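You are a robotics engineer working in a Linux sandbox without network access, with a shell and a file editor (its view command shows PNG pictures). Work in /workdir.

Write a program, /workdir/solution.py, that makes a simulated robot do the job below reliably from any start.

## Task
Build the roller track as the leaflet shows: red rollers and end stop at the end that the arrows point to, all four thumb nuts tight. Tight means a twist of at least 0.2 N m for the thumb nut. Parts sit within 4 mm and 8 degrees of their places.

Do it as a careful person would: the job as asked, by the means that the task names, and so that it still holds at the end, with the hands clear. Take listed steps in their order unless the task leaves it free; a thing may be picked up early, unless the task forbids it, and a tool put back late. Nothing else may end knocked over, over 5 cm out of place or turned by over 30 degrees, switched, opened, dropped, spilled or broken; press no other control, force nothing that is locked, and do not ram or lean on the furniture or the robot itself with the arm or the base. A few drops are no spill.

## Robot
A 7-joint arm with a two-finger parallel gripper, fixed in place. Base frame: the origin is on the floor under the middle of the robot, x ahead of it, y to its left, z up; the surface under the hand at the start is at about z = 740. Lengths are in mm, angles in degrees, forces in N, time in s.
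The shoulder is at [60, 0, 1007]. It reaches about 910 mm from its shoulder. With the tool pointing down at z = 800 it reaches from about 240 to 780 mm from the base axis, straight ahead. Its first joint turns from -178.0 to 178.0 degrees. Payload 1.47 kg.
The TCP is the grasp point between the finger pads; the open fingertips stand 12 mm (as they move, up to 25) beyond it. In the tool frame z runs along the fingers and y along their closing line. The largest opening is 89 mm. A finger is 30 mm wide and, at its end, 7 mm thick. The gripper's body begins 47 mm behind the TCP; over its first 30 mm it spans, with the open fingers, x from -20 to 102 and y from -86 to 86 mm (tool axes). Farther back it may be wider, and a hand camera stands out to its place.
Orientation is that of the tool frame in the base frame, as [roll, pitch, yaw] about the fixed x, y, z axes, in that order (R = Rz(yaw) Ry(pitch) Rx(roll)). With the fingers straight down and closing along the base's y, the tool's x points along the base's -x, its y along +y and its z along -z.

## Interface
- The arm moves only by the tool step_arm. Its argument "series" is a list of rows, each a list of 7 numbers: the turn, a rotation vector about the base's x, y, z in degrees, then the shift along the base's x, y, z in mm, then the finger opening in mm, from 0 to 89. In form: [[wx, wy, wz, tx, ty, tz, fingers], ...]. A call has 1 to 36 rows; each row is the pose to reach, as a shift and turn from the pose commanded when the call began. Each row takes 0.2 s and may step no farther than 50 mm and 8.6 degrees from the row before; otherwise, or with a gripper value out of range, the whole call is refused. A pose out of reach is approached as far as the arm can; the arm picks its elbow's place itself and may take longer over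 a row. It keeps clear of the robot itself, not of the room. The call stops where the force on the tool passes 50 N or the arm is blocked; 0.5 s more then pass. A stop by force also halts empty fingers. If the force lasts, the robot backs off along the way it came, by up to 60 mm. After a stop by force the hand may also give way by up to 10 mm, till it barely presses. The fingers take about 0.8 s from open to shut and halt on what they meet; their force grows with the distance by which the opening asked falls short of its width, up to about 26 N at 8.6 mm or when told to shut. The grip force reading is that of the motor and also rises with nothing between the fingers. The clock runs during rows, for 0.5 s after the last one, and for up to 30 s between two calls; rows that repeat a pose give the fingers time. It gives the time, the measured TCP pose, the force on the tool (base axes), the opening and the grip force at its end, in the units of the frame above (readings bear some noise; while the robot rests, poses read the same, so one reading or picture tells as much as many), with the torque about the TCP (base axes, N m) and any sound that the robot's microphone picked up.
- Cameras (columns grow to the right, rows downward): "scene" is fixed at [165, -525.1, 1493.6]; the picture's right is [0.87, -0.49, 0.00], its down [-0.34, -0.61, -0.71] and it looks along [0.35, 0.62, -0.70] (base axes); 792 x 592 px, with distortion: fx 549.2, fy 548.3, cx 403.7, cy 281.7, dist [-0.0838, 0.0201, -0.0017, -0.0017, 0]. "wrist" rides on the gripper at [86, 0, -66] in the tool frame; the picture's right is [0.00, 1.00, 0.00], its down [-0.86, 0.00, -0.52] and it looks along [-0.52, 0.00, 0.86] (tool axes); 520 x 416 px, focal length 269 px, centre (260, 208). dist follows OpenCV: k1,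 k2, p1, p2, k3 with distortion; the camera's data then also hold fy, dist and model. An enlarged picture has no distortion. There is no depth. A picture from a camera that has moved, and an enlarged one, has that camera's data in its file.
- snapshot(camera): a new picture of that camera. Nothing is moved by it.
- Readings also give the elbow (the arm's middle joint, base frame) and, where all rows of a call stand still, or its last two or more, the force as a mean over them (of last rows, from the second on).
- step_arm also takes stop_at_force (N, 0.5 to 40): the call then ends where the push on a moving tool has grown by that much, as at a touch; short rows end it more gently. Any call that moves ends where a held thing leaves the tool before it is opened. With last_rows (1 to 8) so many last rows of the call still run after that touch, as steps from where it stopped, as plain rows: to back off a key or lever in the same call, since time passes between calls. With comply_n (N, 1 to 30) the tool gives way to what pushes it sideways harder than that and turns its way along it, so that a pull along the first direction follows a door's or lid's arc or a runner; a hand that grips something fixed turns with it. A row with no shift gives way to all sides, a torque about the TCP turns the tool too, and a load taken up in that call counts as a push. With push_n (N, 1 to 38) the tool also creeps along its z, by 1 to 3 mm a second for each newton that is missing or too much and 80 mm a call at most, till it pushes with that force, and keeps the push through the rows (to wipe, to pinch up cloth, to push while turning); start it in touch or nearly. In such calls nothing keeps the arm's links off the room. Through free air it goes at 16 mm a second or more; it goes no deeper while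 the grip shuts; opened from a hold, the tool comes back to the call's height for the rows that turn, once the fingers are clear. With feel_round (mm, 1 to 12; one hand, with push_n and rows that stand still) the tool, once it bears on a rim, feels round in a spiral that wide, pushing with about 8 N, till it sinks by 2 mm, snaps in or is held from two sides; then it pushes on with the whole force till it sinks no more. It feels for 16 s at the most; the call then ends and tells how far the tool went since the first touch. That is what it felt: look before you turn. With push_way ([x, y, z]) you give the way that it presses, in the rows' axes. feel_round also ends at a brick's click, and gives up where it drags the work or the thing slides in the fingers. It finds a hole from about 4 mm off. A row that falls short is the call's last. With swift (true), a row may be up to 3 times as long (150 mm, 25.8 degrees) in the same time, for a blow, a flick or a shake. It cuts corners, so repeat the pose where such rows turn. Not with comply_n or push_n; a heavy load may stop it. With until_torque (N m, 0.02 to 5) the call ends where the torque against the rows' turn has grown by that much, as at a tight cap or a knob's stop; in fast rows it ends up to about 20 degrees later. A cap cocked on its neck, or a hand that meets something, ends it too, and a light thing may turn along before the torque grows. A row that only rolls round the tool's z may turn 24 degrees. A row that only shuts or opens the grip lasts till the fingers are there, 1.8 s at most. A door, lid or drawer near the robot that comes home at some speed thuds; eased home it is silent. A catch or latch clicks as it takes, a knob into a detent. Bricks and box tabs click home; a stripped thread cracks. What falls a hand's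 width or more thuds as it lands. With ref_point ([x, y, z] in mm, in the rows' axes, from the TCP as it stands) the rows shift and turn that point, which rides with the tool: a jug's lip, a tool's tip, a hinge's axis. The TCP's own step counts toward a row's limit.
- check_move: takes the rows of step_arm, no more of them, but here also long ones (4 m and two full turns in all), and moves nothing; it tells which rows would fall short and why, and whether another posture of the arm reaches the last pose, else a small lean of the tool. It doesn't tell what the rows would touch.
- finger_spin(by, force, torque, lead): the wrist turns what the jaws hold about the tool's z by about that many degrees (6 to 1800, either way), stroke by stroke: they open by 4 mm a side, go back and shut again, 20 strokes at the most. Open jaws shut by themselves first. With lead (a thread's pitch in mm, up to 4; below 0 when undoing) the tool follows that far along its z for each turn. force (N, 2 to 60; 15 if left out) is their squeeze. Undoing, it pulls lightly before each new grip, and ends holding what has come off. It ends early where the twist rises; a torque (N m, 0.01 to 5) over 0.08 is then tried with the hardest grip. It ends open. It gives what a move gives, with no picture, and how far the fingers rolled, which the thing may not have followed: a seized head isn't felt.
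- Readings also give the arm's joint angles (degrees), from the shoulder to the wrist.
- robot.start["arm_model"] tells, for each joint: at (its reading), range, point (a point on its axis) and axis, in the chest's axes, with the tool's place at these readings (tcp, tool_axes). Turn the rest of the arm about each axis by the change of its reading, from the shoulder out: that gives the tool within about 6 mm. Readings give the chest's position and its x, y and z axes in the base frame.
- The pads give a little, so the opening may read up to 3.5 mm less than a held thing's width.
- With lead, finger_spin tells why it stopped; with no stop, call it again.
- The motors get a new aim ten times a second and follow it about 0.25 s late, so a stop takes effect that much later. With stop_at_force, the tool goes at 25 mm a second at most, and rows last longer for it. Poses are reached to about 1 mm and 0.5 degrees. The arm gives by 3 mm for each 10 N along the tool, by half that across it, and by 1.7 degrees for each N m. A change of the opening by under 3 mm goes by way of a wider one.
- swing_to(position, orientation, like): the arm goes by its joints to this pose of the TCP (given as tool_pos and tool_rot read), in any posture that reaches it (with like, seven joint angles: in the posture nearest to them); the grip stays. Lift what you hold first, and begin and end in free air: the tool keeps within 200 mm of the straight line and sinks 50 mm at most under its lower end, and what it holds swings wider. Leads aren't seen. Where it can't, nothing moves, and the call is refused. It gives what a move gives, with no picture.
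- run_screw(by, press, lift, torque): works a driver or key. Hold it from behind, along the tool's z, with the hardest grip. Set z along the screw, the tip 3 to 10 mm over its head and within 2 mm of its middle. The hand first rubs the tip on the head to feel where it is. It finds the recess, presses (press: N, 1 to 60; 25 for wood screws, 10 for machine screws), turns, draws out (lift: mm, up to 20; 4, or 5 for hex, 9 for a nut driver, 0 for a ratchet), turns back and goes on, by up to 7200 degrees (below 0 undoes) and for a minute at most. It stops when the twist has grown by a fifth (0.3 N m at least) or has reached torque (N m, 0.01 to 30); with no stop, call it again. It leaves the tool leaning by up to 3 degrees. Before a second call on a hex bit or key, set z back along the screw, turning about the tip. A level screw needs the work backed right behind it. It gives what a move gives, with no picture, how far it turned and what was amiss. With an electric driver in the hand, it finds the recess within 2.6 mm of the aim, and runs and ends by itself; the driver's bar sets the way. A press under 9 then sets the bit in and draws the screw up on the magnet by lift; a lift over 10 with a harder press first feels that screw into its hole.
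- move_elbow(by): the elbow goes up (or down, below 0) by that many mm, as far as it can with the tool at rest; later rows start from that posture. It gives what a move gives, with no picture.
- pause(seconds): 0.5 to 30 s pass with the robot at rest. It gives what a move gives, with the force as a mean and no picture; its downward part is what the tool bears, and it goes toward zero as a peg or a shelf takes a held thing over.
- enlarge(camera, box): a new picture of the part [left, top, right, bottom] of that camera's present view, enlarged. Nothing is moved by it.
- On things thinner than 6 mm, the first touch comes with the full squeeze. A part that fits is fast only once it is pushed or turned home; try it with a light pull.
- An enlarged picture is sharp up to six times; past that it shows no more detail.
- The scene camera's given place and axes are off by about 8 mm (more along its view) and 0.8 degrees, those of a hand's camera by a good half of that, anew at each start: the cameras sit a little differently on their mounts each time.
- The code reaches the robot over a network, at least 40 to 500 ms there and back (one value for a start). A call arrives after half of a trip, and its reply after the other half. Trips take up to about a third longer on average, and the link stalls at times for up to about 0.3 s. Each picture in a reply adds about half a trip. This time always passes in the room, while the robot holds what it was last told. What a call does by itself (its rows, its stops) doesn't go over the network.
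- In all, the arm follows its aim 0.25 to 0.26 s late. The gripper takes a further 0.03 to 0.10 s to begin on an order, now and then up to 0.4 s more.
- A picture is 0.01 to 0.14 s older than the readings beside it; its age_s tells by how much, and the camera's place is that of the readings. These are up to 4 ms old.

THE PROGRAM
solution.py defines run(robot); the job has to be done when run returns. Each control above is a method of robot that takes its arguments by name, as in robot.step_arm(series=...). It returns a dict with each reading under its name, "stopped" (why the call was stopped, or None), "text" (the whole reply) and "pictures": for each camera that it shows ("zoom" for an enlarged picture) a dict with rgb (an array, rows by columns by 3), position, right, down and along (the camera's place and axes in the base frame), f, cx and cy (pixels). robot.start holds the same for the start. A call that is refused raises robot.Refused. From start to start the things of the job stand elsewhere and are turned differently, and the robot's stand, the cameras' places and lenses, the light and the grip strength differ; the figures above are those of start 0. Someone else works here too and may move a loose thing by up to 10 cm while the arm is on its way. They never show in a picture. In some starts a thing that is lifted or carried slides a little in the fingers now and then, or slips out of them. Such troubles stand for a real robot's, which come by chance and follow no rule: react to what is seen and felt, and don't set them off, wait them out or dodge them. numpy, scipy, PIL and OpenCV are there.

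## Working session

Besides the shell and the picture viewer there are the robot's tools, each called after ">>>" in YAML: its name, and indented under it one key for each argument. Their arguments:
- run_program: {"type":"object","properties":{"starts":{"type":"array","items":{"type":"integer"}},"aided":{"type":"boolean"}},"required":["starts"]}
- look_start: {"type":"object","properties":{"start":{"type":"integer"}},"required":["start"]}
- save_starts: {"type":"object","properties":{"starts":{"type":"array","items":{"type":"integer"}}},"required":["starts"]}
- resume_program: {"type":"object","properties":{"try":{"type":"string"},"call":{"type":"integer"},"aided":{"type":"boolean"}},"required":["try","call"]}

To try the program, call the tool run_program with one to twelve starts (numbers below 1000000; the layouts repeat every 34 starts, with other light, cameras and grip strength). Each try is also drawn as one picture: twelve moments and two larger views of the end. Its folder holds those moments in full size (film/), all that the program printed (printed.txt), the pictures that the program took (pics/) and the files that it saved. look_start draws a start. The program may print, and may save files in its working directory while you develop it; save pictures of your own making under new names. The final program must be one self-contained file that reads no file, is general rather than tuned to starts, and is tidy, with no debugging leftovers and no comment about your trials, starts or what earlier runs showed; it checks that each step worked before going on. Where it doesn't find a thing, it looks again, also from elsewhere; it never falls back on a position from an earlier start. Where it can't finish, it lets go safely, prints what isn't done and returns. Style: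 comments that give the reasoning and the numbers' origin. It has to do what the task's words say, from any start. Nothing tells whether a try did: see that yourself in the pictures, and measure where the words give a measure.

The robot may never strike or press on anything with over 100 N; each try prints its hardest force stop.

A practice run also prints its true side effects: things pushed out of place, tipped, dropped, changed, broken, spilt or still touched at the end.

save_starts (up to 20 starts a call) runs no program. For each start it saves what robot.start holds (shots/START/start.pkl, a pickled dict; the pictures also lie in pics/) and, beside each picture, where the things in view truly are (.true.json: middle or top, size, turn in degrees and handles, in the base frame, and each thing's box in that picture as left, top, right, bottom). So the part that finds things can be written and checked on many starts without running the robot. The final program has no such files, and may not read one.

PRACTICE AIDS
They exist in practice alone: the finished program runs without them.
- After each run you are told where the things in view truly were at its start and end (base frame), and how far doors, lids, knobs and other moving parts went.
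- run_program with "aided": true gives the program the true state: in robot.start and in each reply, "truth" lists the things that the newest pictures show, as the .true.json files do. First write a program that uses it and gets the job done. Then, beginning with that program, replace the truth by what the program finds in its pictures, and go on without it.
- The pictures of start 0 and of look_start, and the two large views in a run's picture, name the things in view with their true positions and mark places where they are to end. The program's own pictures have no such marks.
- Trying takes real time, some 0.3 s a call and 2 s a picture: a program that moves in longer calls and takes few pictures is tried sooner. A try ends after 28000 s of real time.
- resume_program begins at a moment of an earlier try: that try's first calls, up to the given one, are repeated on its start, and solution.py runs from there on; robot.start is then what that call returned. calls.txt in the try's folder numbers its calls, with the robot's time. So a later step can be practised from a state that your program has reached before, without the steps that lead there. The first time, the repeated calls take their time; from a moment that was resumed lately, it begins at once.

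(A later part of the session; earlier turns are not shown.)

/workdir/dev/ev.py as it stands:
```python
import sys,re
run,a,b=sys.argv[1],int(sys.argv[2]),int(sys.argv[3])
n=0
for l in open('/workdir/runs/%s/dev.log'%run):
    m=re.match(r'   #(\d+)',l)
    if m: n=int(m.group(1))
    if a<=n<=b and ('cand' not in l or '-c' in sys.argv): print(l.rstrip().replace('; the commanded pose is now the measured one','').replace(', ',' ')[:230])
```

>>> run_program:
  starts: [238,239,240,241,242,243,244,245,246,247,248,249]

```text
start 238: the program ran to its end; ended at 945 s after 520 calls; force stops 0; side effects: none; picture: runs/033_start238/film.png
truly, at the start (base frame, mm): track base middle [612.0, 96.0, 772.0], turned -87.0 degrees; notched rail middle [565.0, 324.0, 755.0], turned 2.0 degrees; guide bar middle [589.0, 420.0, 753.0], turned -1.0 degrees; notched rail middle [550.0, 369.0, 755.0], turned 0.0 degrees; guide bar middle [550.0, 488.0, 753.0], turned -1.0 degrees; plain roller middle [424.0, -263.0, 759.0], turned 15.0 degrees; plain roller middle [465.0, -252.0, 759.0], turned 15.0 degrees; plain roller middle [546.0, -231.0, 759.0], turned 15.0 degrees; plain roller middle [587.0, -220.0, 759.0], turned 15.0 degrees; plain roller middle [668.0, -199.0, 759.0], turned 15.0 degrees; plain roller middle [709.0, -188.0, 759.0], turned 15.0 degrees; brake roller middle [505.0, -241.0, 759.0], turned 15.0 degrees; brake roller middle [627.0, -209.0, 759.0], turned 15.0 degrees; end stop middle [385.0, -31.0, 750.0], turned -176.0 degrees; sensor bridge middle [458.0, -55.0, 765.0], turned 29.0 degrees; tray sensor middle [497.0, 265.0, 755.0], turned -83.0 degrees
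truly, at the end (base frame, mm): track base middle [612.0, 96.0, 772.0], turned -88.0 degrees; notched rail middle [659.0, 98.0, 765.0], turned -88.0 degrees; guide bar middle [658.0, 98.0, 793.0], turned -88.0 degrees; notched rail middle [564.0, 94.0, 765.0], turned -88.0 degrees; guide bar middle [564.0, 93.0, 793.0], turned -87.0 degrees; plain roller middle [607.0, 215.0, 771.0], turned 92.0 degrees; plain roller middle [608.0, 181.0, 771.0], turned -88.0 degrees; plain roller middle [610.0, 147.0, 771.0], turned 92.0 degrees; plain roller middle [610.0, 113.0, 771.0], turned 92.0 degrees; plain roller middle [612.0, 79.0, 771.0], turned 92.0 degrees; plain roller middle [613.0, 44.0, 771.0], turned 92.0 degrees; brake roller middle [616.0, -23.0, 771.0], turned 92.0 degrees; brake roller middle [615.0, 11.0, 771.0], turned 92.0 degrees; end stop middle [618.0, -53.0, 806.0], turned -88.0 degrees; sensor bridge middle [605.0, 244.0, 821.0], turned 92.0 degrees; tray sensor middle [606.0, 244.0, 850.0], turned -96.0 degrees
The roller track is built.

start 239: the program ran to its end; ended at 2472 s after 1501 calls; force stops 0; side effects: rt nut0 on the floor; picture: runs/033_start239/film.png
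truly, at the start (base frame, mm): track base middle [708.0, -7.0, 772.0], turned -97.0 degrees; notched rail middle [669.0, 208.0, 755.0], turned -4.0 degrees; guide bar middle [615.0, 316.0, 753.0], turned 1.0 degrees; notched rail middle [637.0, 263.0, 755.0], turned -2.0 degrees; guide bar middle [638.0, 372.0, 753.0], turned 3.0 degrees; plain roller middle [499.0, -313.0, 759.0], turned 6.0 degrees; plain roller middle [541.0, -309.0, 759.0], turned 6.0 degrees; plain roller middle [625.0, -301.0, 759.0], turned 6.0 degrees; plain roller middle [667.0, -297.0, 759.0], turned 6.0 degrees; plain roller middle [750.0, -289.0, 759.0], turned 6.0 degrees; plain roller middle [792.0, -284.0, 759.0], turned 6.0 degrees; brake roller middle [583.0, -305.0, 759.0], turned 6.0 degrees; brake roller middle [708.0, -293.0, 759.0], turned 6.0 degrees; end stop middle [514.0, -140.0, 750.0], turned -165.0 degrees; sensor bridge middle [578.0, -99.0, 765.0], turned 0.0 degrees; tray sensor middle [491.0, 28.0, 755.0], turned -138.0 degrees
truly, at the end (base frame, mm): track base middle [708.0, -7.0, 772.0], turned -97.0 degrees; notched rail middle [662.0, -1.0, 765.0], turned -97.0 degrees; guide bar middle [754.0, -12.0, 793.0], turned -97.0 degrees; notched rail middle [755.0, -12.0, 765.0], turned -97.0 degrees; guide bar middle [660.0, -1.0, 793.0], turned -97.0 degrees; plain roller middle [722.0, 112.0, 771.0], turned -97.0 degrees; plain roller middle [718.0, 78.0, 771.0], turned 83.0 degrees; plain roller middle [714.0, 45.0, 771.0], turned 83.0 degrees; plain roller middle [710.0, 10.0, 771.0], turned 83.0 degrees; plain roller middle [706.0, -24.0, 771.0], turned 83.0 degrees; plain roller middle [702.0, -57.0, 771.0], turned 83.0 degrees; brake roller middle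 [698.0, -91.0, 771.0], turned 83.0 degrees; end stop middle [514.0, -140.0, 750.0], turned -165.0 degrees; sensor bridge middle [578.0, -99.0, 765.0], turned 0.0 degrees; tray sensor middle [491.0, 28.0, 755.0], turned -138.0 degrees; thumb nut middle [762.0, 55.0, 804.0], turned -5.0 degrees
Not finished: call cap. Not mounted: 1 x end stop, 1 x sensor bridge, 1 x tray sensor, 1 x thumb nut.

start 240: the program ran to its end; ended at 852 s after 480 calls; force stops 0; side effects: none; picture: runs/033_start240/film.png
truly, at the start (base frame, mm): track base middle [676.0, 18.0, 772.0], turned -89.0 degrees; notched rail middle [582.0, 235.0, 755.0], turned -1.0 degrees; guide bar middle [600.0, 368.0, 753.0], turned 0.0 degrees; notched rail middle [662.0, 307.0, 755.0], turned 8.0 degrees; guide bar middle [647.0, 428.0, 753.0], turned 4.0 degrees; plain roller middle [459.0, -227.0, 759.0], turned -11.0 degrees; plain roller middle [500.0, -235.0, 759.0], turned -11.0 degrees; plain roller middle [582.0, -251.0, 759.0], turned -11.0 degrees; plain roller middle [623.0, -260.0, 759.0], turned -11.0 degrees; plain roller middle [706.0, -276.0, 759.0], turned -11.0 degrees; plain roller middle [747.0, -284.0, 759.0], turned -11.0 degrees; brake roller middle [541.0, -243.0, 759.0], turned -11.0 degrees; brake roller middle [665.0, -268.0, 759.0], turned -11.0 degrees; end stop middle [435.0, -39.0, 750.0], turned -10.0 degrees; sensor bridge middle [533.0, -77.0, 765.0], turned 28.0 degrees; tray sensor middle [493.0, 8.0, 755.0], turned -89.0 degrees
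truly, at the end (base frame, mm): track base middle [676.0, 19.0, 772.0], turned -89.0 degrees; notched rail middle [723.0, 20.0, 765.0], turned -89.0 degrees; guide bar middle [722.0, 20.0, 793.0], turned 91.0 degrees; notched rail middle [630.0, 18.0, 765.0], turned -89.0 degrees; guide bar middle [628.0, 18.0, 793.0], turned -89.0 degrees; plain roller middle [674.0, 139.0, 771.0], turned -89.0 degrees; plain roller middle [675.0, 105.0, 771.0], turned 91.0 degrees; plain roller middle [675.0, 70.0, 771.0], turned 91.0 degrees; plain roller middle [676.0, 36.0, 771.0], turned 91.0 degrees; plain roller middle [676.0, 3.0, 771.0], turned 91.0 degrees; plain roller middle [677.0, -32.0, 771.0], turned 91.0 degrees; brake roller middle [679.0, -100.0, 771.0], turned 91.0 degrees; brake roller middle [678.0, -66.0, 771.0], turned 91.0 degrees; end stop middle [679.0, -129.0, 806.0], turned 91.0 degrees; sensor bridge middle [673.0, 167.0, 821.0], turned 91.0 degrees; tray sensor middle [673.0, 167.0, 850.0], turned -74.0 degrees
The roller track is built.

start 241: the program ran to its end; ended at 882 s after 474 calls; force stops 0; side effects: none; picture: runs/033_start241/film.png
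truly, at the start (base frame, mm): track base middle [649.0, 136.0, 772.0], turned 100.0 degrees; notched rail middle [397.0, 323.0, 755.0], turned -90.0 degrees; guide bar middle [588.0, 422.0, 753.0], turned -4.0 degrees; notched rail middle [624.0, 359.0, 755.0], turned -4.0 degrees; guide bar middle [640.0, 505.0, 753.0], turned -1.0 degrees; plain roller middle [463.0, -204.0, 759.0], turned 9.0 degrees; plain roller middle [504.0, -197.0, 759.0], turned 9.0 degrees; plain roller middle [587.0, -183.0, 759.0], turned 9.0 degrees; plain roller middle [628.0, -177.0, 759.0], turned 9.0 degrees; plain roller middle [711.0, -163.0, 759.0], turned 9.0 degrees; plain roller middle [753.0, -157.0, 759.0], turned 9.0 degrees; brake roller middle [546.0, -190.0, 759.0], turned 9.0 degrees; brake roller middle [670.0, -170.0, 759.0], turned 9.0 degrees; end stop middle [433.0, 17.0, 750.0], turned 175.0 degrees; sensor bridge middle [482.0, 16.0, 765.0], turned -1.0 degrees; tray sensor middle [489.0, 115.0, 755.0], turned -147.0 degrees
truly, at the end (base frame, mm): track base middle [648.0, 135.0, 772.0], turned 100.0 degrees; notched rail middle [695.0, 143.0, 765.0], turned -80.0 degrees; guide bar middle [694.0, 142.0, 793.0], turned -80.0 degrees; notched rail middle [602.0, 127.0, 765.0], turned -80.0 degrees; guide bar middle [602.0, 127.0, 793.0], turned -80.0 degrees; plain roller middle [669.0, 17.0, 771.0], turned -80.0 degrees; plain roller middle [663.0, 51.0, 771.0], turned 100.0 degrees; plain roller middle [657.0, 85.0, 771.0], turned 100.0 degrees; plain roller middle [651.0, 117.0, 771.0], turned 100.0 degrees; plain roller middle [645.0, 151.0, 771.0], turned 100.0 degrees; plain roller middle [639.0, 185.0, 771.0], turned 100.0 degrees; brake roller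 middle [629.0, 252.0, 771.0], turned 100.0 degrees; brake roller middle [634.0, 219.0, 771.0], turned 100.0 degrees; end stop middle [623.0, 281.0, 806.0], turned 100.0 degrees; sensor bridge middle [673.0, -12.0, 821.0], turned -80.0 degrees; tray sensor middle [673.0, -12.0, 850.0], turned -167.0 degrees
The roller track is built.

start 242: the program ran to its end; ended at 853 s after 476 calls; force stops 0; side effects: none; picture: runs/033_start242/film.png
truly, at the start (base frame, mm): track base middle [674.0, -41.0, 772.0], turned -87.0 degrees; notched rail middle [591.0, 177.0, 755.0], turned 0.0 degrees; guide bar middle [603.0, 260.0, 753.0], turned -3.0 degrees; notched rail middle [681.0, 214.0, 755.0], turned 0.0 degrees; guide bar middle [606.0, 332.0, 753.0], turned -2.0 degrees; plain roller middle [448.0, -396.0, 759.0], turned 15.0 degrees; plain roller middle [488.0, -385.0, 759.0], turned 15.0 degrees; plain roller middle [569.0, -363.0, 759.0], turned 15.0 degrees; plain roller middle [610.0, -352.0, 759.0], turned 15.0 degrees; plain roller middle [691.0, -330.0, 759.0], turned 15.0 degrees; plain roller middle [732.0, -319.0, 759.0], turned 15.0 degrees; brake roller middle [529.0, -374.0, 759.0], turned 15.0 degrees; brake roller middle [650.0, -341.0, 759.0], turned 15.0 degrees; end stop middle [427.0, -94.0, 750.0], turned -8.0 degrees; sensor bridge middle [515.0, -186.0, 765.0], turned 22.0 degrees; tray sensor middle [533.0, 135.0, 755.0], turned 23.0 degrees
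truly, at the end (base frame, mm): track base middle [673.0, -41.0, 772.0], turned -87.0 degrees; notched rail middle [721.0, -38.0, 765.0], turned -87.0 degrees; guide bar middle [720.0, -39.0, 793.0], turned -87.0 degrees; notched rail middle [627.0, -43.0, 765.0], turned -87.0 degrees; guide bar middle [626.0, -44.0, 793.0], turned -87.0 degrees; plain roller middle [667.0, 79.0, 771.0], turned -87.0 degrees; plain roller middle [669.0, 45.0, 771.0], turned 93.0 degrees; plain roller middle [670.0, 10.0, 771.0], turned 93.0 degrees; plain roller middle [673.0, -24.0, 771.0], turned 93.0 degrees; plain roller middle [675.0, -57.0, 771.0], turned 93.0 degrees; plain roller middle [677.0, -92.0, 771.0], turned 93.0 degrees; brake roller middle [680.0, -160.0, 771.0], turned 93.0 degrees; brake roller middle [679.0, -125.0, 771.0], turned 93.0 degrees; end stop middle [682.0, -189.0, 806.0], turned -86.0 degrees; sensor bridge middle [665.0, 107.0, 821.0], turned 93.0 degrees; tray sensor middle [666.0, 107.0, 850.0], turned 12.0 degrees
The roller track is built.

start 243: the program ran to its end; ended at 1020 s after 482 calls; force stops 0; side effects: none; picture: runs/033_start243/film.png
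truly, at the start (base frame, mm): track base middle [611.0, -66.0, 772.0], turned -88.0 degrees; notched rail middle [550.0, 170.0, 755.0], turned 0.0 degrees; guide bar middle [550.0, 268.0, 753.0], turned 0.0 degrees; notched rail middle [608.0, 220.0, 755.0], turned -5.0 degrees; guide bar middle [561.0, 341.0, 753.0], turned -169.0 degrees; plain roller middle [433.0, -408.0, 759.0], turned 9.0 degrees; plain roller middle [474.0, -402.0, 759.0], turned 9.0 degrees; plain roller middle [557.0, -389.0, 759.0], turned 9.0 degrees; plain roller middle [599.0, -383.0, 759.0], turned 9.0 degrees; plain roller middle [682.0, -370.0, 759.0], turned 9.0 degrees; plain roller middle [723.0, -363.0, 759.0], turned 9.0 degrees; brake roller middle [516.0, -395.0, 759.0], turned 9.0 degrees; brake roller middle [640.0, -376.0, 759.0], turned 9.0 degrees; end stop middle [392.0, -210.0, 750.0], turned 36.0 degrees; sensor bridge middle [493.0, -95.0, 765.0], turned -2.0 degrees; tray sensor middle [424.0, -75.0, 755.0], turned -114.0 degrees
truly, at the end (base frame, mm): track base middle [610.0, -66.0, 772.0], turned -88.0 degrees; notched rail middle [657.0, -64.0, 765.0], turned -88.0 degrees; guide bar middle [656.0, -64.0, 793.0], turned -88.0 degrees; notched rail middle [563.0, -67.0, 765.0], turned -88.0 degrees; guide bar middle [562.0, -67.0, 793.0], turned 92.0 degrees; plain roller middle [605.0, 54.0, 771.0], turned -88.0 degrees; plain roller middle [607.0, 19.0, 771.0], turned 92.0 degrees; plain roller middle [608.0, -14.0, 771.0], turned 92.0 degrees; plain roller middle [609.0, -49.0, 771.0], turned 92.0 degrees; plain roller middle [610.0, -82.0, 771.0], turned 92.0 degrees; plain roller middle [612.0, -117.0, 771.0], turned 92.0 degrees; brake roller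 middle [615.0, -185.0, 771.0], turned 92.0 degrees; brake roller middle [612.0, -150.0, 771.0], turned 92.0 degrees; end stop middle [615.0, -214.0, 806.0], turned 92.0 degrees; sensor bridge middle [605.0, 83.0, 821.0], turned -88.0 degrees; tray sensor middle [605.0, 83.0, 850.0], turned -97.0 degrees
The roller track is built.

start 244: the program ran to its end; ended at 846 s after 480 calls; force stops 0; side effects: none; picture: runs/033_start244/film.png
truly, at the start (base frame, mm): track base middle [602.0, -65.0, 772.0], turned -95.0 degrees; notched rail middle [536.0, 158.0, 755.0], turned -3.0 degrees; guide bar middle [506.0, 362.0, 753.0], turned 1.0 degrees; notched rail middle [576.0, 223.0, 755.0], turned -3.0 degrees; guide bar middle [628.0, 292.0, 753.0], turned -176.0 degrees; plain roller middle [444.0, -367.0, 759.0], turned 7.0 degrees; plain roller middle [485.0, -362.0, 759.0], turned 7.0 degrees; plain roller middle [569.0, -352.0, 759.0], turned 7.0 degrees; plain roller middle [610.0, -347.0, 759.0], turned 7.0 degrees; plain roller middle [694.0, -337.0, 759.0], turned 7.0 degrees; plain roller middle [736.0, -332.0, 759.0], turned 7.0 degrees; brake roller middle [527.0, -357.0, 759.0], turned 7.0 degrees; brake roller middle [652.0, -342.0, 759.0], turned 7.0 degrees; end stop middle [446.0, -198.0, 750.0], turned -42.0 degrees; sensor bridge middle [470.0, -64.0, 765.0], turned 3.0 degrees; tray sensor middle [378.0, -24.0, 755.0], turned 47.0 degrees
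truly, at the end (base frame, mm): track base middle [602.0, -65.0, 772.0], turned -95.0 degrees; notched rail middle [649.0, -69.0, 765.0], turned -95.0 degrees; guide bar middle [648.0, -68.0, 793.0], turned -95.0 degrees; notched rail middle [555.0, -61.0, 765.0], turned -95.0 degrees; guide bar middle [554.0, -61.0, 793.0], turned 85.0 degrees; plain roller middle [612.0, 53.0, 771.0], turned -95.0 degrees; plain roller middle [610.0, 20.0, 771.0], turned 85.0 degrees; plain roller middle [605.0, -14.0, 771.0], turned 85.0 degrees; plain roller middle [603.0, -48.0, 771.0], turned 85.0 degrees; plain roller middle [601.0, -82.0, 771.0], turned 85.0 degrees; plain roller middle [597.0, -116.0, 771.0], turned 85.0 degrees; brake roller middle [592.0, -183.0, 771.0], turned 85.0 degrees; brake roller middle [595.0, -150.0, 771.0], turned 85.0 degrees; end stop middle [589.0, -212.0, 806.0], turned -95.0 degrees; sensor bridge middle [614.0, 83.0, 821.0], turned -95.0 degrees; tray sensor middle [615.0, 84.0, 850.0], turned 53.0 degrees
The roller track is built.

start 245: the program ran to its end; ended at 874 s after 506 calls; force stops 0; side effects: none; picture: runs/033_start245/film.png
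truly, at the start (base frame, mm): track base middle [573.0, -24.0, 772.0], turned -92.0 degrees; notched rail middle [513.0, 216.0, 755.0], turned 0.0 degrees; guide bar middle [597.0, 318.0, 753.0], turned -2.0 degrees; notched rail middle [534.0, 260.0, 755.0], turned 0.0 degrees; guide bar middle [625.0, 369.0, 753.0], turned -4.0 degrees; plain roller middle [428.0, -333.0, 759.0], turned 8.0 degrees; plain roller middle [469.0, -327.0, 759.0], turned 8.0 degrees; plain roller middle [553.0, -315.0, 759.0], turned 8.0 degrees; plain roller middle [594.0, -309.0, 759.0], turned 8.0 degrees; plain roller middle [677.0, -297.0, 759.0], turned 8.0 degrees; plain roller middle [719.0, -291.0, 759.0], turned 8.0 degrees; brake roller middle [511.0, -321.0, 759.0], turned 8.0 degrees; brake roller middle [636.0, -303.0, 759.0], turned 8.0 degrees; end stop middle [443.0, -12.0, 750.0], turned 10.0 degrees; sensor bridge middle [452.0, -147.0, 765.0], turned 7.0 degrees; tray sensor middle [380.0, -119.0, 755.0], turned 70.0 degrees
truly, at the end (base frame, mm): track base middle [573.0, -24.0, 772.0], turned -92.0 degrees; notched rail middle [619.0, -26.0, 765.0], turned -92.0 degrees; guide bar middle [619.0, -25.0, 793.0], turned -92.0 degrees; notched rail middle [526.0, -23.0, 765.0], turned -92.0 degrees; guide bar middle [526.0, -23.0, 793.0], turned -92.0 degrees; plain roller middle [576.0, 95.0, 771.0], turned -92.0 degrees; plain roller middle [575.0, 60.0, 771.0], turned 88.0 degrees; plain roller middle [574.0, 26.0, 771.0], turned 88.0 degrees; plain roller middle [574.0, -7.0, 771.0], turned 88.0 degrees; plain roller middle [572.0, -42.0, 771.0], turned 88.0 degrees; plain roller middle [571.0, -76.0, 771.0], turned 88.0 degrees; brake roller middle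 [568.0, -144.0, 771.0], turned 88.0 degrees; brake roller middle [570.0, -110.0, 771.0], turned 88.0 degrees; end stop middle [568.0, -173.0, 806.0], turned -91.0 degrees; sensor bridge middle [576.0, 125.0, 821.0], turned -91.0 degrees; tray sensor middle [576.0, 124.0, 850.0], turned 108.0 degrees
The roller track is built.

start 246: the program ran to its end; ended at 857 s after 481 calls; force stops 0; side effects: none; picture: runs/033_start246/film.png
truly, at the start (base frame, mm): track base middle [610.0, 106.0, 772.0], turned -83.0 degrees; notched rail middle [550.0, 320.0, 755.0], turned 0.0 degrees; guide bar middle [553.0, 420.0, 753.0], turned -1.0 degrees; notched rail middle [587.0, 366.0, 755.0], turned -5.0 degrees; guide bar middle [632.0, 472.0, 753.0], turned 4.0 degrees; plain roller middle [441.0, -196.0, 759.0], turned -14.0 degrees; plain roller middle [482.0, -206.0, 759.0], turned -14.0 degrees; plain roller middle [563.0, -226.0, 759.0], turned -14.0 degrees; plain roller middle [604.0, -236.0, 759.0], turned -14.0 degrees; plain roller middle [686.0, -257.0, 759.0], turned -14.0 degrees; plain roller middle [726.0, -267.0, 759.0], turned -14.0 degrees; brake roller middle [523.0, -216.0, 759.0], turned -14.0 degrees; brake roller middle [645.0, -247.0, 759.0], turned -14.0 degrees; end stop middle [360.0, 88.0, 750.0], turned 167.0 degrees; sensor bridge middle [460.0, -38.0, 765.0], turned -10.0 degrees; tray sensor middle [381.0, -79.0, 755.0], turned -90.0 degrees
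truly, at the end (base frame, mm): track base middle [610.0, 106.0, 772.0], turned -83.0 degrees; notched rail middle [658.0, 112.0, 765.0], turned -83.0 degrees; guide bar middle [656.0, 111.0, 793.0], turned -83.0 degrees; notched rail middle [563.0, 101.0, 765.0], turned -83.0 degrees; guide bar middle [563.0, 102.0, 793.0], turned -83.0 degrees; plain roller middle [597.0, 224.0, 771.0], turned -83.0 degrees; plain roller middle [601.0, 191.0, 771.0], turned 97.0 degrees; plain roller middle [605.0, 157.0, 771.0], turned 97.0 degrees; plain roller middle [609.0, 124.0, 771.0], turned 97.0 degrees; plain roller middle [613.0, 90.0, 771.0], turned 97.0 degrees; plain roller middle [616.0, 56.0, 771.0], turned 96.0 degrees; brake roller middle [624.0, -12.0, 771.0], turned 97.0 degrees; brake roller middle [620.0, 21.0, 771.0], turned 97.0 degrees; end stop middle [627.0, -41.0, 806.0], turned 96.0 degrees; sensor bridge middle [592.0, 254.0, 821.0], turned 96.0 degrees; tray sensor middle [593.0, 254.0, 850.0], turned -54.0 degrees
The roller track is built.

start 247: the program ran to its end; ended at 1303 s after 642 calls; force stops 0; side effects: none; picture: runs/033_start247/film.png
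truly, at the start (base frame, mm): track base middle [522.0, -113.0, 772.0], turned -91.0 degrees; notched rail middle [500.0, 120.0, 755.0], turned 0.0 degrees; guide bar middle [472.0, 229.0, 753.0], turned 0.0 degrees; notched rail middle [520.0, 172.0, 755.0], turned -5.0 degrees; guide bar middle [492.0, 288.0, 753.0], turned 171.0 degrees; plain roller middle [386.0, -453.0, 759.0], turned 11.0 degrees; plain roller middle [427.0, -445.0, 759.0], turned 11.0 degrees; plain roller middle [510.0, -428.0, 759.0], turned 11.0 degrees; plain roller middle [551.0, -420.0, 759.0], turned 11.0 degrees; plain roller middle [633.0, -404.0, 759.0], turned 11.0 degrees; plain roller middle [675.0, -396.0, 759.0], turned 11.0 degrees; brake roller middle [469.0, -436.0, 759.0], turned 11.0 degrees; brake roller middle [592.0, -412.0, 759.0], turned 11.0 degrees; end stop middle [330.0, -205.0, 750.0], turned -6.0 degrees; sensor bridge middle [390.0, -245.0, 765.0], turned 6.0 degrees; tray sensor middle [650.0, -184.0, 755.0], turned -176.0 degrees
truly, at the end (base frame, mm): track base middle [522.0, -113.0, 772.0], turned -91.0 degrees; notched rail middle [475.0, -113.0, 765.0], turned -91.0 degrees; guide bar middle [568.0, -114.0, 793.0], turned -91.0 degrees; notched rail middle [570.0, -115.0, 765.0], turned -91.0 degrees; guide bar middle [474.0, -113.0, 793.0], turned 89.0 degrees; plain roller middle [524.0, 5.0, 771.0], turned 89.0 degrees; plain roller middle [524.0, -28.0, 771.0], turned 89.0 degrees; plain roller middle [522.0, -62.0, 771.0], turned 89.0 degrees; plain roller middle [523.0, -96.0, 771.0], turned 89.0 degrees; plain roller middle [521.0, -131.0, 771.0], turned 89.0 degrees; plain roller middle [521.0, -165.0, 771.0], turned 89.0 degrees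; brake roller middle [520.0, -233.0, 771.0], turned 89.0 degrees; brake roller middle [521.0, -199.0, 771.0], turned 89.0 degrees; end stop middle [519.0, -262.0, 806.0], turned 89.0 degrees; sensor bridge middle [525.0, 34.0, 821.0], turned -91.0 degrees; tray sensor middle [525.0, 33.0, 850.0], turned -162.0 degrees
The roller track is built.

start 248: the program ran to its end; ended at 1106 s after 638 calls; force stops 0; side effects: none; picture: runs/033_start248/film.png
truly, at the start (base frame, mm): track base middle [650.0, -50.0, 772.0], turned -90.0 degrees; notched rail middle [600.0, 170.0, 755.0], turned 0.0 degrees; guide bar middle [657.0, 260.0, 753.0], turned -3.0 degrees; notched rail middle [597.0, 215.0, 755.0], turned -1.0 degrees; guide bar middle [581.0, 321.0, 753.0], turned -7.0 degrees; plain roller middle [454.0, -308.0, 759.0], turned 1.0 degrees; plain roller middle [496.0, -307.0, 759.0], turned 1.0 degrees; plain roller middle [580.0, -306.0, 759.0], turned 1.0 degrees; plain roller middle [622.0, -305.0, 759.0], turned 1.0 degrees; plain roller middle [706.0, -304.0, 759.0], turned 1.0 degrees; plain roller middle [748.0, -303.0, 759.0], turned 1.0 degrees; brake roller middle [538.0, -307.0, 759.0], turned 1.0 degrees; brake roller middle [664.0, -305.0, 759.0], turned 1.0 degrees; end stop middle [419.0, -152.0, 750.0], turned -1.0 degrees; sensor bridge middle [516.0, -149.0, 765.0], turned -32.0 degrees; tray sensor middle [763.0, -16.0, 755.0], turned 58.0 degrees
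truly, at the end (base frame, mm): track base middle [650.0, -50.0, 772.0], turned -90.0 degrees; notched rail middle [697.0, -50.0, 765.0], turned -90.0 degrees; guide bar middle [602.0, -49.0, 793.0], turned -90.0 degrees; notched rail middle [603.0, -50.0, 765.0], turned -90.0 degrees; guide bar middle [696.0, -51.0, 793.0], turned -90.0 degrees; plain roller middle [649.0, 69.0, 771.0], turned 90.0 degrees; plain roller middle [650.0, 35.0, 771.0], turned 90.0 degrees; plain roller middle [649.0, 1.0, 771.0], turned 90.0 degrees; plain roller middle [650.0, -33.0, 771.0], turned 90.0 degrees; plain roller middle [650.0, -67.0, 771.0], turned 90.0 degrees; plain roller middle [650.0, -101.0, 771.0], turned 90.0 degrees; brake roller middle [650.0, -169.0, 771.0], turned 90.0 degrees; brake roller middle [650.0, -135.0, 771.0], turned 90.0 degrees; end stop middle [650.0, -199.0, 806.0], turned 90.0 degrees; sensor bridge middle [650.0, 98.0, 821.0], turned -90.0 degrees; tray sensor middle [651.0, 98.0, 850.0], turned 73.0 degrees
The roller track is built.

start 249: the program ran to its end; ended at 878 s after 511 calls; force stops 0; side effects: none; picture: runs/033_start249/film.png
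truly, at the start (base frame, mm): track base middle [714.0, -42.0, 772.0], turned -94.0 degrees; notched rail middle [646.0, 170.0, 755.0], turned 3.0 degrees; guide bar middle [684.0, 272.0, 753.0], turned -174.0 degrees; notched rail middle [663.0, 214.0, 755.0], turned 0.0 degrees; guide bar middle [633.0, 362.0, 753.0], turned 2.0 degrees; plain roller middle [514.0, -375.0, 759.0], turned 0.0 degrees; plain roller middle [556.0, -375.0, 759.0], turned 0.0 degrees; plain roller middle [640.0, -374.0, 759.0], turned 0.0 degrees; plain roller middle [682.0, -374.0, 759.0], turned 0.0 degrees; plain roller middle [766.0, -373.0, 759.0], turned 0.0 degrees; plain roller middle [808.0, -373.0, 759.0], turned 0.0 degrees; brake roller middle [598.0, -374.0, 759.0], turned 0.0 degrees; brake roller middle [724.0, -374.0, 759.0], turned 0.0 degrees; end stop middle [486.0, -184.0, 750.0], turned 2.0 degrees; sensor bridge middle [550.0, -161.0, 765.0], turned 167.0 degrees; tray sensor middle [560.0, 21.0, 755.0], turned 91.0 degrees
truly, at the end (base frame, mm): track base middle [714.0, -42.0, 772.0], turned -94.0 degrees; notched rail middle [761.0, -45.0, 765.0], turned -94.0 degrees; guide bar middle [666.0, -38.0, 793.0], turned -94.0 degrees; notched rail middle [666.0, -39.0, 765.0], turned -94.0 degrees; guide bar middle [760.0, -45.0, 793.0], turned -94.0 degrees; plain roller middle [722.0, 77.0, 771.0], turned 86.0 degrees; plain roller middle [719.0, 43.0, 771.0], turned 86.0 degrees; plain roller middle [717.0, 9.0, 771.0], turned 86.0 degrees; plain roller middle [715.0, -24.0, 771.0], turned 86.0 degrees; plain roller middle [712.0, -58.0, 771.0], turned 86.0 degrees; plain roller middle [709.0, -93.0, 771.0], turned 86.0 degrees; brake roller middle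 [705.0, -161.0, 771.0], turned 86.0 degrees; brake roller middle [707.0, -127.0, 771.0], turned 86.0 degrees; end stop middle [703.0, -190.0, 806.0], turned 86.0 degrees; sensor bridge middle [723.0, 106.0, 821.0], turned 86.0 degrees; tray sensor middle [724.0, 105.0, 850.0], turned 101.0 degrees
The roller track is built.
```

```bash
cd /workdir && cat dev/rec.sh && bash dev/rec.sh 033_start239 | head -70
```

```text
# rec.sh RUN a b : the recovery lines of a run
awk -v a=${2:-0} -v b=${3:-9999} '/^   #[0-9]+/{n=substr($1,2)+0} n>=a && n<=b' /workdir/runs/$1/dev.log | grep -E "^(=====|INJECT|pinch|spot|examine|check|set down|TROUBLE|leads|drag|grasp none)|left the|sound" | awk '/^=====/{h=$0; t=($(NF-4)=="tilt"||1); if ($0 ~ /tilt 0.00/) {p=0; next} else p=1} /^(INJECT|TROUBLE)/{p=1} p' | sed -e 's/ t [0-9.]* \[.*\] g / g /' | cut -c1-${4:-170}
TROUBLE stopped on the way 246 
leads thumb nut [[425.0, 192.0], [593.0, -546.0], [671.0, -546.0], [703.0, -474.0], [730.0, -537.0]]
examine thumb nut [425.2 192.1 765. ] nothing
leads thumb nut [[593.0, -546.0], [671.0, -546.0], [703.0, -474.0], [730.0, -537.0]]
examine thumb nut [ 593.27 -545.69  765.  ] 4 3683 0.26 0.97 [ 600.76 -554.08  740.9 ] 12.19 [nan nan nan nan]
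leads thumb nut [[671.0, -546.0], [703.0, -474.0], [730.0, -537.0]]
examine thumb nut [ 670.83 -546.12  765.  ] 3 225 0.33 0.83 [ 623.89 -537.18  753.19] 73.58 [nan nan nan nan]
leads thumb nut [[703.0, -474.0], [730.0, -537.0]]
examine thumb nut [ 702.72 -474.44  765.  ] 4 98 0.49 0.86 [ 735.48 -537.41  753.7 ] 5.07 [nan nan nan nan]
===== 12 thumb nut 309 tilt 5.07 [523.23  90.99  13.69]
pinch -2.27 26 36 roll -18 -> [0] lean 33.76 [  0.   -20.82  23.06]
spot [520. 220. 740.] -66.92 lean 12.00 19568
check thumb nut 0.58 0.00 1.00 moved [ 0.01 -0.12 -0.02] [ 0. -0. -0.] err [nan nan nan nan]
TROUBLE the thumb nut is not where it was 312 
leads thumb nut [[706.0, -477.0], [674.0, -546.0], [736.0, -538.0], [688.0, -512.0], [706.0, -568.0], [745.0, -580.0]]
examine thumb nut [ 706.13 -477.05  765.  ] 4 119 0.22 0.35 [ 711.56 -502.62  833.63] 68.48 [nan nan nan nan]
leads thumb nut [[674.0, -546.0], [736.0, -538.0], [688.0, -512.0], [706.0, -568.0], [745.0, -580.0], [593.0, -546.0]]
examine thumb nut [ 673.77 -545.98  765.  ] 3 36 0.23 0.61 [ 687.62 -552.95  743.94] 86.43 [nan nan nan nan]
leads thumb nut [[736.0, -538.0], [688.0, -512.0], [706.0, -568.0], [745.0, -580.0], [593.0, -546.0], [778.0, -509.0]]
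examine thumb nut [ 735.6  -538.31  765.  ] 2 585 0.30 1.00 [ 689.4  -556.84  743.62] 75.66 [nan nan nan nan]
leads thumb nut [[688.0, -512.0], [706.0, -568.0], [745.0, -580.0], [593.0, -546.0], [778.0, -509.0], [443.0, -465.0]]
examine thumb nut [ 687.65 -511.72  765.  ] nothing
leads thumb nut [[712.0, -568.0], [750.0, -580.0], [783.0, -510.0], [747.0, -492.0], [596.0, -545.0], [460.0, -455.0]]
examine thumb nut [ 712.46 -567.62  765.  ] 2 68 0.30 0.50 [ 688.45 -555.56  744.09] 83.63 [nan nan nan nan]
leads thumb nut [[750.0, -580.0], [783.0, -510.0], [747.0, -492.0], [596.0, -545.0], [460.0, -455.0], [439.0, -95.0]]
examine thumb nut [ 750.45 -579.52  765.  ] nothing
leads thumb nut [[783.0, -510.0], [747.0, -492.0], [596.0, -545.0], [460.0, -455.0], [439.0, -95.0]]
examine thumb nut [ 783.24 -510.15  765.  ] 2 33 0.53 0.22 [ 735.07 -537.41  754.29] 5.54 [nan nan nan nan]
leads thumb nut [[747.0, -492.0], [596.0, -545.0], [460.0, -455.0], [439.0, -95.0]]
examine thumb nut [ 747.1  -491.53  765.  ] nothing
leads thumb nut [[579.0, -534.0], [420.0, 227.0], [424.0, 353.0]]
examine thumb nut [ 579.26 -534.24  765.  ] 4 3979 0.28 0.97 [ 600.43 -555.6   742.58] 20.52 [nan nan nan nan]
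leads thumb nut [[420.0, 227.0], [424.0, 353.0]]
examine thumb nut [420.38 226.95 765.  ] nothing
leads thumb nut [[424.0, 353.0]]
examine thumb nut [423.97 352.84 765.  ] nothing
leads thumb nut []
TROUBLE stopped on the way 453 
leads thumb nut [[725.0, 81.0], [725.0, 94.0], [726.0, 105.0], [426.0, 194.0], [705.0, -477.0], [674.0, -547.0]]
examine thumb nut [724.73  80.87 765.  ] 4 1067 0.58 0.96 [719.22  99.76 784.44] 119.02 [nan nan nan nan]
leads thumb nut [[426.0, 194.0], [705.0, -477.0], [674.0, -547.0], [735.0, -538.0], [688.0, -511.0], [593.0, -546.0]]
examine thumb nut [426.01 194.12 765.  ] nothing
leads thumb nut [[705.0, -477.0], [674.0, -547.0], [735.0, -538.0], [688.0, -511.0], [593.0, -546.0], [707.0, -567.0]]
examine thumb nut [ 704.89 -476.79  765.  ] 4 59 0.28 0.06 [ 672.71 -543.03  745.53] 104.70 [nan nan nan nan]
leads thumb nut [[674.0, -547.0], [735.0, -538.0], [688.0, -511.0], [593.0, -546.0], [707.0, -567.0]]
examine thumb nut [ 673.68 -547.29  765.  ] 3 58 0.30 0.19 [ 606.3  -558.55  745.49] 105.55 [nan nan nan nan]
leads thumb nut [[735.0, -538.0], [688.0, -511.0], [593.0, -546.0], [707.0, -567.0]]
examine thumb nut [ 735.41 -538.22  765.  ] 2 614 0.34 0.94 [ 690.5  -560.96  741.32] 74.72 [nan nan nan nan]
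leads thumb nut [[440.0, -93.0], [439.0, -384.0], [440.0, -351.0], [596.0, -546.0]]
examine thumb nut [440.08 -93.04 765.  ] nothing
leads thumb nut [[439.0, -384.0], [440.0, -351.0], [596.0, -546.0]]
examine thumb nut [ 438.52 -383.73  765.  ] nothing
leads thumb nut [[440.0, -351.0], [596.0, -546.0]]
examine thumb nut [ 439.54 -350.92  765.  ] nothing
leads thumb nut [[596.0, -546.0]]
examine thumb nut [ 595.89 -545.7   765.  ] 4 3720 0.26 1.00 [ 597.12 -545.34  754.42] 138.01 [nan nan nan nan]
leads thumb nut [[420.0, 229.0]]
examine thumb nut [420.29 228.95 765.  ] nothing
leads thumb nut []
===== 12 thumb nut 594 tilt 119.02 [-107.24   -1.8    44.93]
pinch 6.62 26 32 roll 63 -> [51] lean 49.02 [ 0.   23.02  2.35]
spot [510. 220. 740.] 98.08 lean 7.00 19351
check thumb nut 0.51 0.89 1.00 moved [ 0.47 -0.2  -0.26] [-0. -0.  0.] err [nan nan nan nan]
set down -0.19 25.20
examine thumb nut [510.   220.   748.42] 4 977 0.79 1.00 [504.11 218.   740.02] 0.39 [nan nan nan nan]
TROUBLE no thumb nut is to be found 763 
leads thumb nut [[426.0, 197.0], [702.0, -475.0], [672.0, -547.0], [731.0, -539.0], [593.0, -546.0]]
examine thumb nut [425.53 196.62 765.  ] nothing
leads thumb nut [[702.0, -475.0], [672.0, -547.0], [731.0, -539.0], [593.0, -546.0]]
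examine thumb nut [ 702.17 -475.35  765.  ] 4 40 0.23 0.41 [ 663.14 -530.74  754.4 ] 103.44 [nan nan nan nan]
```

```bash
cd /workdir && for r in runs/033_start*; do echo "$r: $(grep -c TROUBLE $r/dev.log) $(grep TROUBLE $r/dev.log | head -6 | cut -c9-70 | tr '\n' ';')"; done
```

```text
runs/033_start238: 1 the guide bar is not where it was 205 ;
runs/033_start239: 9 stopped on the way 246 ;the thumb nut is not where it was 312 ;stopped on the way 453 ;no thumb nut is to be found 763 ;no thumb nut is to be found 894 ;no thumb nut is to be found 1033 ;
runs/033_start240: 0 
runs/033_start241: 0 
runs/033_start242: 0 
runs/033_start243: 0 
runs/033_start244: 0 
runs/033_start245: 1 no tray sensor is to be found 434 ;
runs/033_start246: 0 
runs/033_start247: 2 the notched rail is not where it was 25 ;the guide bar does not go in 298 ;
runs/033_start248: 3 the notched rail is not where it was 23 ;stopped on the way 60 ;stopped on the way 412 ;
runs/033_start249: 1 the notched rail has slipped out 35 ;
```

```bash
cd /workdir && cat dev/lg.sh; bash dev/lg.sh 033_start239 238 250 | cut -c1-300; grep -n "left the\|sound" runs/033_start239/dev.log | cut -c1-300 | head
```

```text
# lg.sh RUN a b : log without the routine lines
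python3 /workdir/dev/ev.py $1 $2 $3 | grep -v -E "^(travel|  confirm)|^   #[0-9]+ swing .*[0-9]$" | cut -c1-${4:-190}
  gain 0.00 (0.00 0.00)
check thumb nut 0.78 1.00 1.00 moved [ 0.02  0.26 -0.05] [-0.  0.  0.] err [nan nan nan nan]
grasp 0.00 38 [ 0.    0.   29.02] [ -0.   0. -75.]
   #240 step_ [-0.0 0.0 0.0 0.0 0.3 -58.4 38.0] t 338.90 [459.9 151.9 786.1] [-180.0 0.0 -75.1] F [-0.2 0.2 0.5] g 37.90 0.00
  gain 0.00 (0.00 0.00)
check thumb nut 0.78 1.00 1.00 moved [ 0.31 -0.12 -0.01] [-0. -0.  0.] err [nan nan nan nan]
   #242 step_ [-0.0 -0.0 0.0 0.3 -0.1 -17.9 38.0] t 340.60 [460.3 152.2 768.7] [-179.9 0.0 -75.1] F [0.8 0.1 0.5] g 37.90 0.00
   #243 step_ [0.0 0.0 0.0 0.0 0.0 0.0 0.0] t 341.60 [460.0 152.1 768.3] [-179.9 0.0 -75.1] F [0.9 -0.2 0.5] g 25.50 28.00
   #244 step_ [0.0 0.0 -0.0 0.0 0.0 16.0 0.0] t 342.60 [459.7 152.1 784.8] [-179.9 0.0 -75.1] F [0.1 -0.2 -1.7] g 25.50 28.00
   #245 step_ [0.0 0.0 -0.0 0.0 0.0 63.6 0.0] t 344.10 [459.8 152.0 847.8] [-179.9 0.0 -75.1] F [-0.5 0.2 -0.2] g 0.00 21.40
   #246 swing  t 344.80 [460.0 152.0 848.3] [-179.9 0.0 -75.1] F [0.5 -0.4 0.0] g 0.00 21.00 heard: thud thud stopped: the held thing left the tool
TROUBLE stopped on the way 246
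   #247 step_ [0.0 0.0 0.0 0.0 0.0 0.0 4.0] t 346.20 [460.0 152.0 848.3] [-179.9 0.0 -75.1] F [0.9 -0.5 0.4] g 3.70 0.00
   #248 step_ [-0.0 0.0 0.0 0.0 0.0 26.4 4.0] t 347.20 [460.0 151.9 875.2] [-179.8 0.0 -75.1] F [-0.4 0.0 -0.8] g 3.70 0.10
   #249 step_ [0.0 0.0 0.0 0.0 0.0 0.0 89.0] t 348.80 [459.7 151.5 875.4] [-179.8 0.0 -75.1] F [0.4 0.1 0.8] g 88.80 0.00
418:   #246 swing  t 344.80 [460.0, 152.0, 848.3] [-179.9, 0.0, -75.1] F [0.5, -0.4, 0.0] g 0.00 21.00 heard: thud, thud stopped: the held thing left the tool; the commanded pose is now the measured one
653:   #453 swing  t 699.90 [753.7, 58.1, 849.8] [-179.3, 0.1, 138.1] F [0.1, 0.3, -0.6] g 0.00 19.90 stopped: the held thing left the tool; the commanded pose is now the measured one
```

View /workdir/runs/033_start239/film.png

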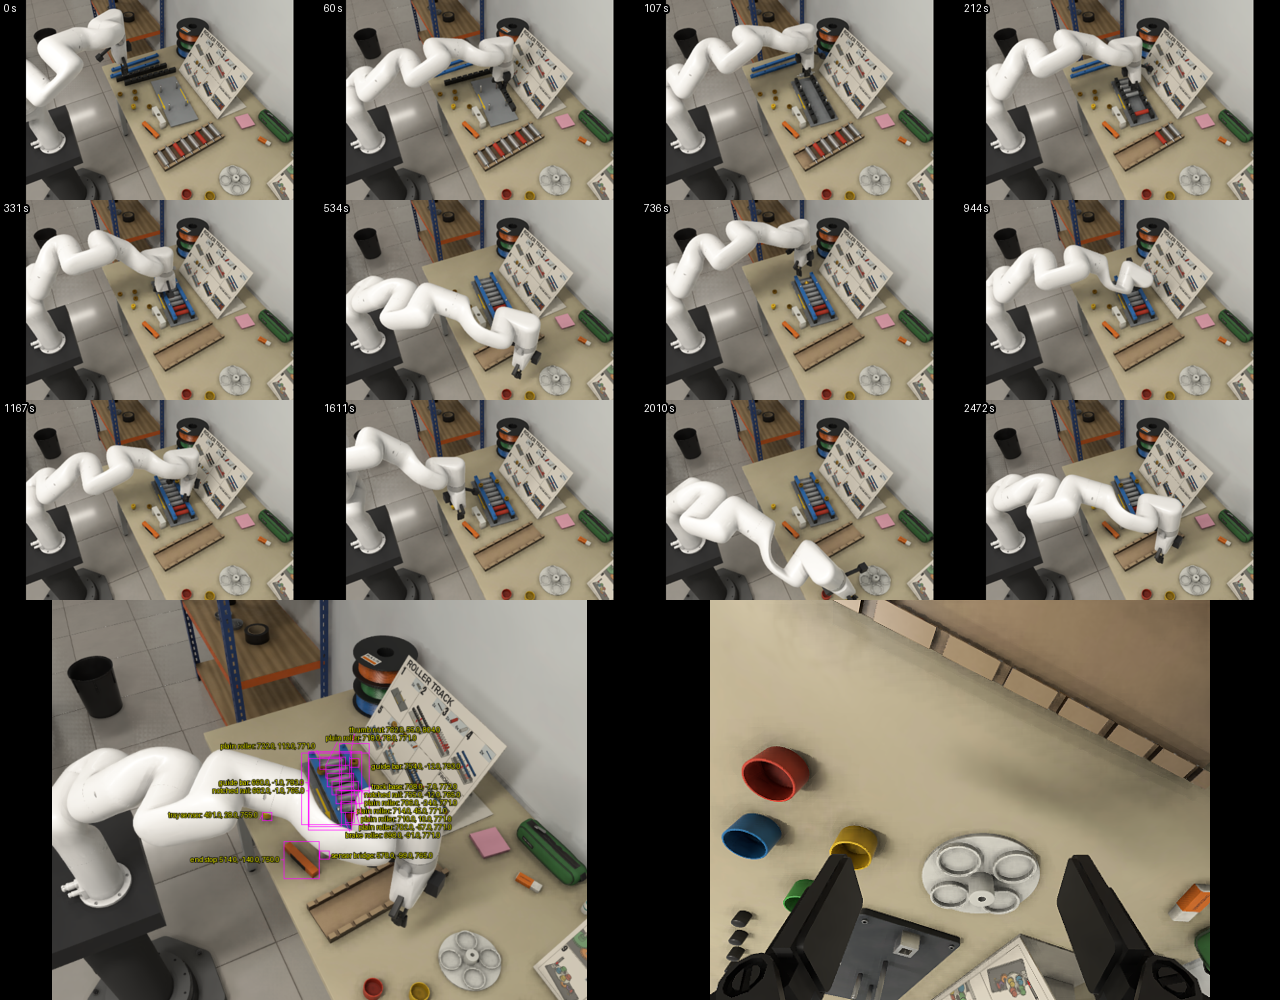

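```bash
cd /workdir && grep -E "cand tray|^stock" runs/033_start245/dev.log | cut -c1-260; bash dev/rec.sh 033_start245 | head; echo ------; bash dev/lg.sh 033_start247 255 300 230 | grep -E "^(=====|measure|lower|TROUBLE|grasp|check|seated)" | cut -c1-230; bash dev/rec.sh 033_start247 290 | head -20
```

```text
  cand tray sensor [464.25 145.63 739.94] 0.56 0.75 [nan nan nan nan]
  cand tray sensor [398.38  99.12 739.88] 0.50 0.81 [nan nan nan nan]
  cand tray sensor [457.85  79.62 739.83] 0.48 0.74 [nan nan nan nan]
  cand tray sensor [ 491.33 -545.35  740.  ] 0.33 0.72 [nan nan nan nan]
  cand tray sensor [ 380.17 -117.84  740.03] 0.53 0.39 [nan nan nan nan]
  cand tray sensor [398.09 167.4  740.02] 0.49 0.47 [nan nan nan nan]
stock [('thumb nut', [nan, nan]), ('thumb nut', [nan, nan]), ('thumb nut', [nan, nan]), ('end stop', [nan, nan]), ('thumb nut', [nan, nan]), ('sensor bridge', [nan, nan]), ('guide bar', [nan, nan]), ('notched rail', [nan, nan]), ('notched rail', [nan, nan]), (
TROUBLE no tray sensor is to be found 434 
leads tray sensor [[385.0, -114.0], [498.0, -541.0]]
examine tray sensor [ 384.91 -113.58  765.  ] 4 1336 0.79 0.93 [ 380.32 -117.99  740.1 ] 1.06 [nan nan nan nan]
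------
lower 21.96 [-0.5 0.7 -0.6] [0.0 0.01 -0.02] [ -1.53  -0.22 -21.96]
measure (0.93 0.94 0.75) slid [-0.01 -0.   -0.04] [-0.    0.05  0.01] base 0.77 [0.16 0.3  0.78] -0.05 err [nan nan nan nan]
measure (0.94 0.94 0.75) slid [ 0.03 -0.01  0.07] [-0.   -0.06  0.02] base 0.78 [-0.14 -0.37  0.94] 0.03 err [nan nan nan nan]
lower 21.83 [-0.8 0.8 -0.6] [0.02 0.0 0.02] [ -1.14  -0.29 -21.82]
measure (0.93 0.94 0.75) slid [-0.03  0.   -0.06] [-0.    0.05 -0.  ] base 0.76 [0.07 0.28 0.93] -0.02 err [nan nan nan nan]
measure (0.94 0.96 0.75) slid [0.07 0.01 0.11] [-0.   -0.08  0.02] base 0.78 [-0.06 -0.09  0.95] 0.06 err [nan nan nan nan]
lower 23.27 [0.8 2.5 1.6] [-0.06 -0.02 -0.03] [ -1.43  -0.63 -23.27]
measure (0.94 0.95 0.75) slid [-0.08 -0.01 -0.12] [-0.    0.08 -0.02] base 0.77 [-0.06 -0.04  0.84] -0.05 err [nan nan nan nan]
measure (0.94 0.95 0.75) slid [0.04 0.01 0.07] [-0.   -0.06  0.02] base 0.78 [0.08 0.01 1.02] 0.06 err [nan nan nan nan]
lower 21.96 [-1.1 -0.7 -0.5] [0.0 0.01 -0.02] [ -0.46  -0.55 -21.95]
measure (0.94 0.93 0.75) slid [-0.06 -0.01 -0.09] [-0.    0.06 -0.02] base 0.78 [-0.01 -0.09  0.73] -0.06 err [nan nan nan nan]
measure (0.94 0.95 0.75) slid [ 0.03 -0.    0.05] [-0.   -0.05  0.02] base 0.79 [-0.27  0.02  0.82] 0.02 err [nan nan nan nan]
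lower 22.41 [0.1 0.2 0.1] [0.02 -0.02 -0.01] [ -1.12  -0.2  -22.41]
measure (0.93 0.95 0.75) slid [-0.03  0.   -0.08] [-0.    0.07 -0.02] base 0.76 [ 0.16 -0.1   0.92] -0.04 err [nan nan nan nan]
measure (0.94 0.95 0.75) slid [0.07 0.   0.13] [-0.   -0.1   0.02] base 0.78 [-0.13  0.17  1.03] 0.06 err [nan nan nan nan]
lower 22.65 [-1.0 -0.2 -0.7] [-0.04 -0.01 -0.03] [ -0.85  -0.85 -22.65]
TROUBLE the guide bar does not go in 298
TROUBLE the guide bar does not go in 298 
set down 0.26 18.10
leads guide bar [[477.0, 232.0], [535.0, 221.0]]
examine guide bar [476.93 231.64 765.  ] 4 4484 0.87 0.99 [473.07 228.76 740.04] 0.87 [nan nan nan nan]
```

```bash
cd /workdir && for r in 238 247 248 249; do echo "== $r"; bash dev/rec.sh 033_start$r | head -24 | cut -c1-150; done; for r in runs/033_start*; do echo $r $(grep "^twist" $r/dev.log | awk '{print $2,$3}' | tr '\n' ';'); done
```

```text
== 238
TROUBLE the guide bar is not where it was 205 
leads guide bar [[509.0, 387.0], [511.0, 398.0], [407.0, -482.0]]
examine guide bar [508.83 386.91 765.  ] 4 4668 0.86 1.00 [509.25 400.73 740.03] 0.94 [nan nan nan nan]
== 247
TROUBLE the notched rail is not where it was 25 
leads notched rail [[573.0, 121.0], [589.0, 122.0], [496.0, 97.0]]
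examine notched rail [573.14 120.87 765.  ] 4 9382 0.84 0.94 [572.59 120.81 740.23] 0.07 [nan nan nan nan]
TROUBLE the guide bar does not go in 298 
set down 0.26 18.10
leads guide bar [[477.0, 232.0], [535.0, 221.0]]
examine guide bar [476.93 231.64 765.  ] 4 4484 0.87 0.99 [473.07 228.76 740.04] 0.87 [nan nan nan nan]
== 248
TROUBLE the notched rail is not where it was 23 
leads notched rail [[539.0, 141.0], [584.0, 142.0]]
examine notched rail [539.49 141.13 765.  ] 4 7235 0.84 0.87 [538.83 142.35 740.29] 0.43 [nan nan nan nan]
TROUBLE stopped on the way 60 
leads notched rail [[544.0, 143.0], [589.0, 143.0]]
examine notched rail [543.63 143.28 765.  ] 4 7429 0.83 0.89 [540.68 144.63 740.06] 0.32 [nan nan nan nan]
TROUBLE stopped on the way 412 
leads thumb nut [[418.0, -21.0], [417.0, 5.0], [418.0, -8.0], [382.0, 66.0], [496.0, 380.0], [656.0, -522.0]]
examine thumb nut [418.41 -21.46 765.  ] 4 799 0.72 0.97 [413.27  -8.31 755.46] 179.19 [nan nan nan nan]
===== 14 thumb nut 442 tilt 180.00 [ -40.81 -236.49   15.87]
pinch 13.58 26 36 roll 105 -> [90] lean 50.00 [  0.     9.14 -12.33]
spot [480. 200. 740.] 104.94 lean 25.00 21534
check thumb nut 0.73 1.00 1.00 moved [ 0.34 -0.07  0.02] [-0. -0. -0.] err [nan nan nan nan]
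set down 0.88 25.10
examine thumb nut [480.  200.  756.2] 4 998 0.82 1.00 [463.54 197.35 740.32] 0.85 [nan nan nan nan]
== 249
TROUBLE the notched rail has slipped out 35 
leads notched rail [[760.0, -48.0], [760.0, -47.0], [763.0, 6.0]]
examine notched rail [759.95 -48.31 765.  ] 4 10925 0.63 1.00 [760.64 -45.77 750.28] 0.30 [nan nan nan nan]
runs/033_start238 0.27 True;0.27 False;0.27 False;0.24 True;0.27 True;0.27 True;
runs/033_start239 0.27 True;0.27 True;0.27 True;
runs/033_start240 0.27 True;0.27 False;0.27 True;0.27 True;0.27 True;
runs/033_start241 0.27 True;0.27 True;0.27 True;0.27 True;
runs/033_start242 0.27 True;0.27 True;0.27 True;0.27 True;
runs/033_start243 0.27 True;0.27 False;0.27 True;0.27 True;0.27 True;
runs/033_start244 0.27 True;0.27 False;0.27 True;0.27 True;0.27 True;
runs/033_start245 0.27 True;0.27 True;0.27 True;0.27 True;
runs/033_start246 0.27 True;0.27 True;0.27 True;0.27 False;0.27 True;
runs/033_start247 0.27 True;0.27 True;0.27 True;0.27 True;
runs/033_start248 0.27 True;0.27 True;0.27 True;0.27 True;
runs/033_start249 0.27 True;0.27 True;0.27 True;0.27 True;
```

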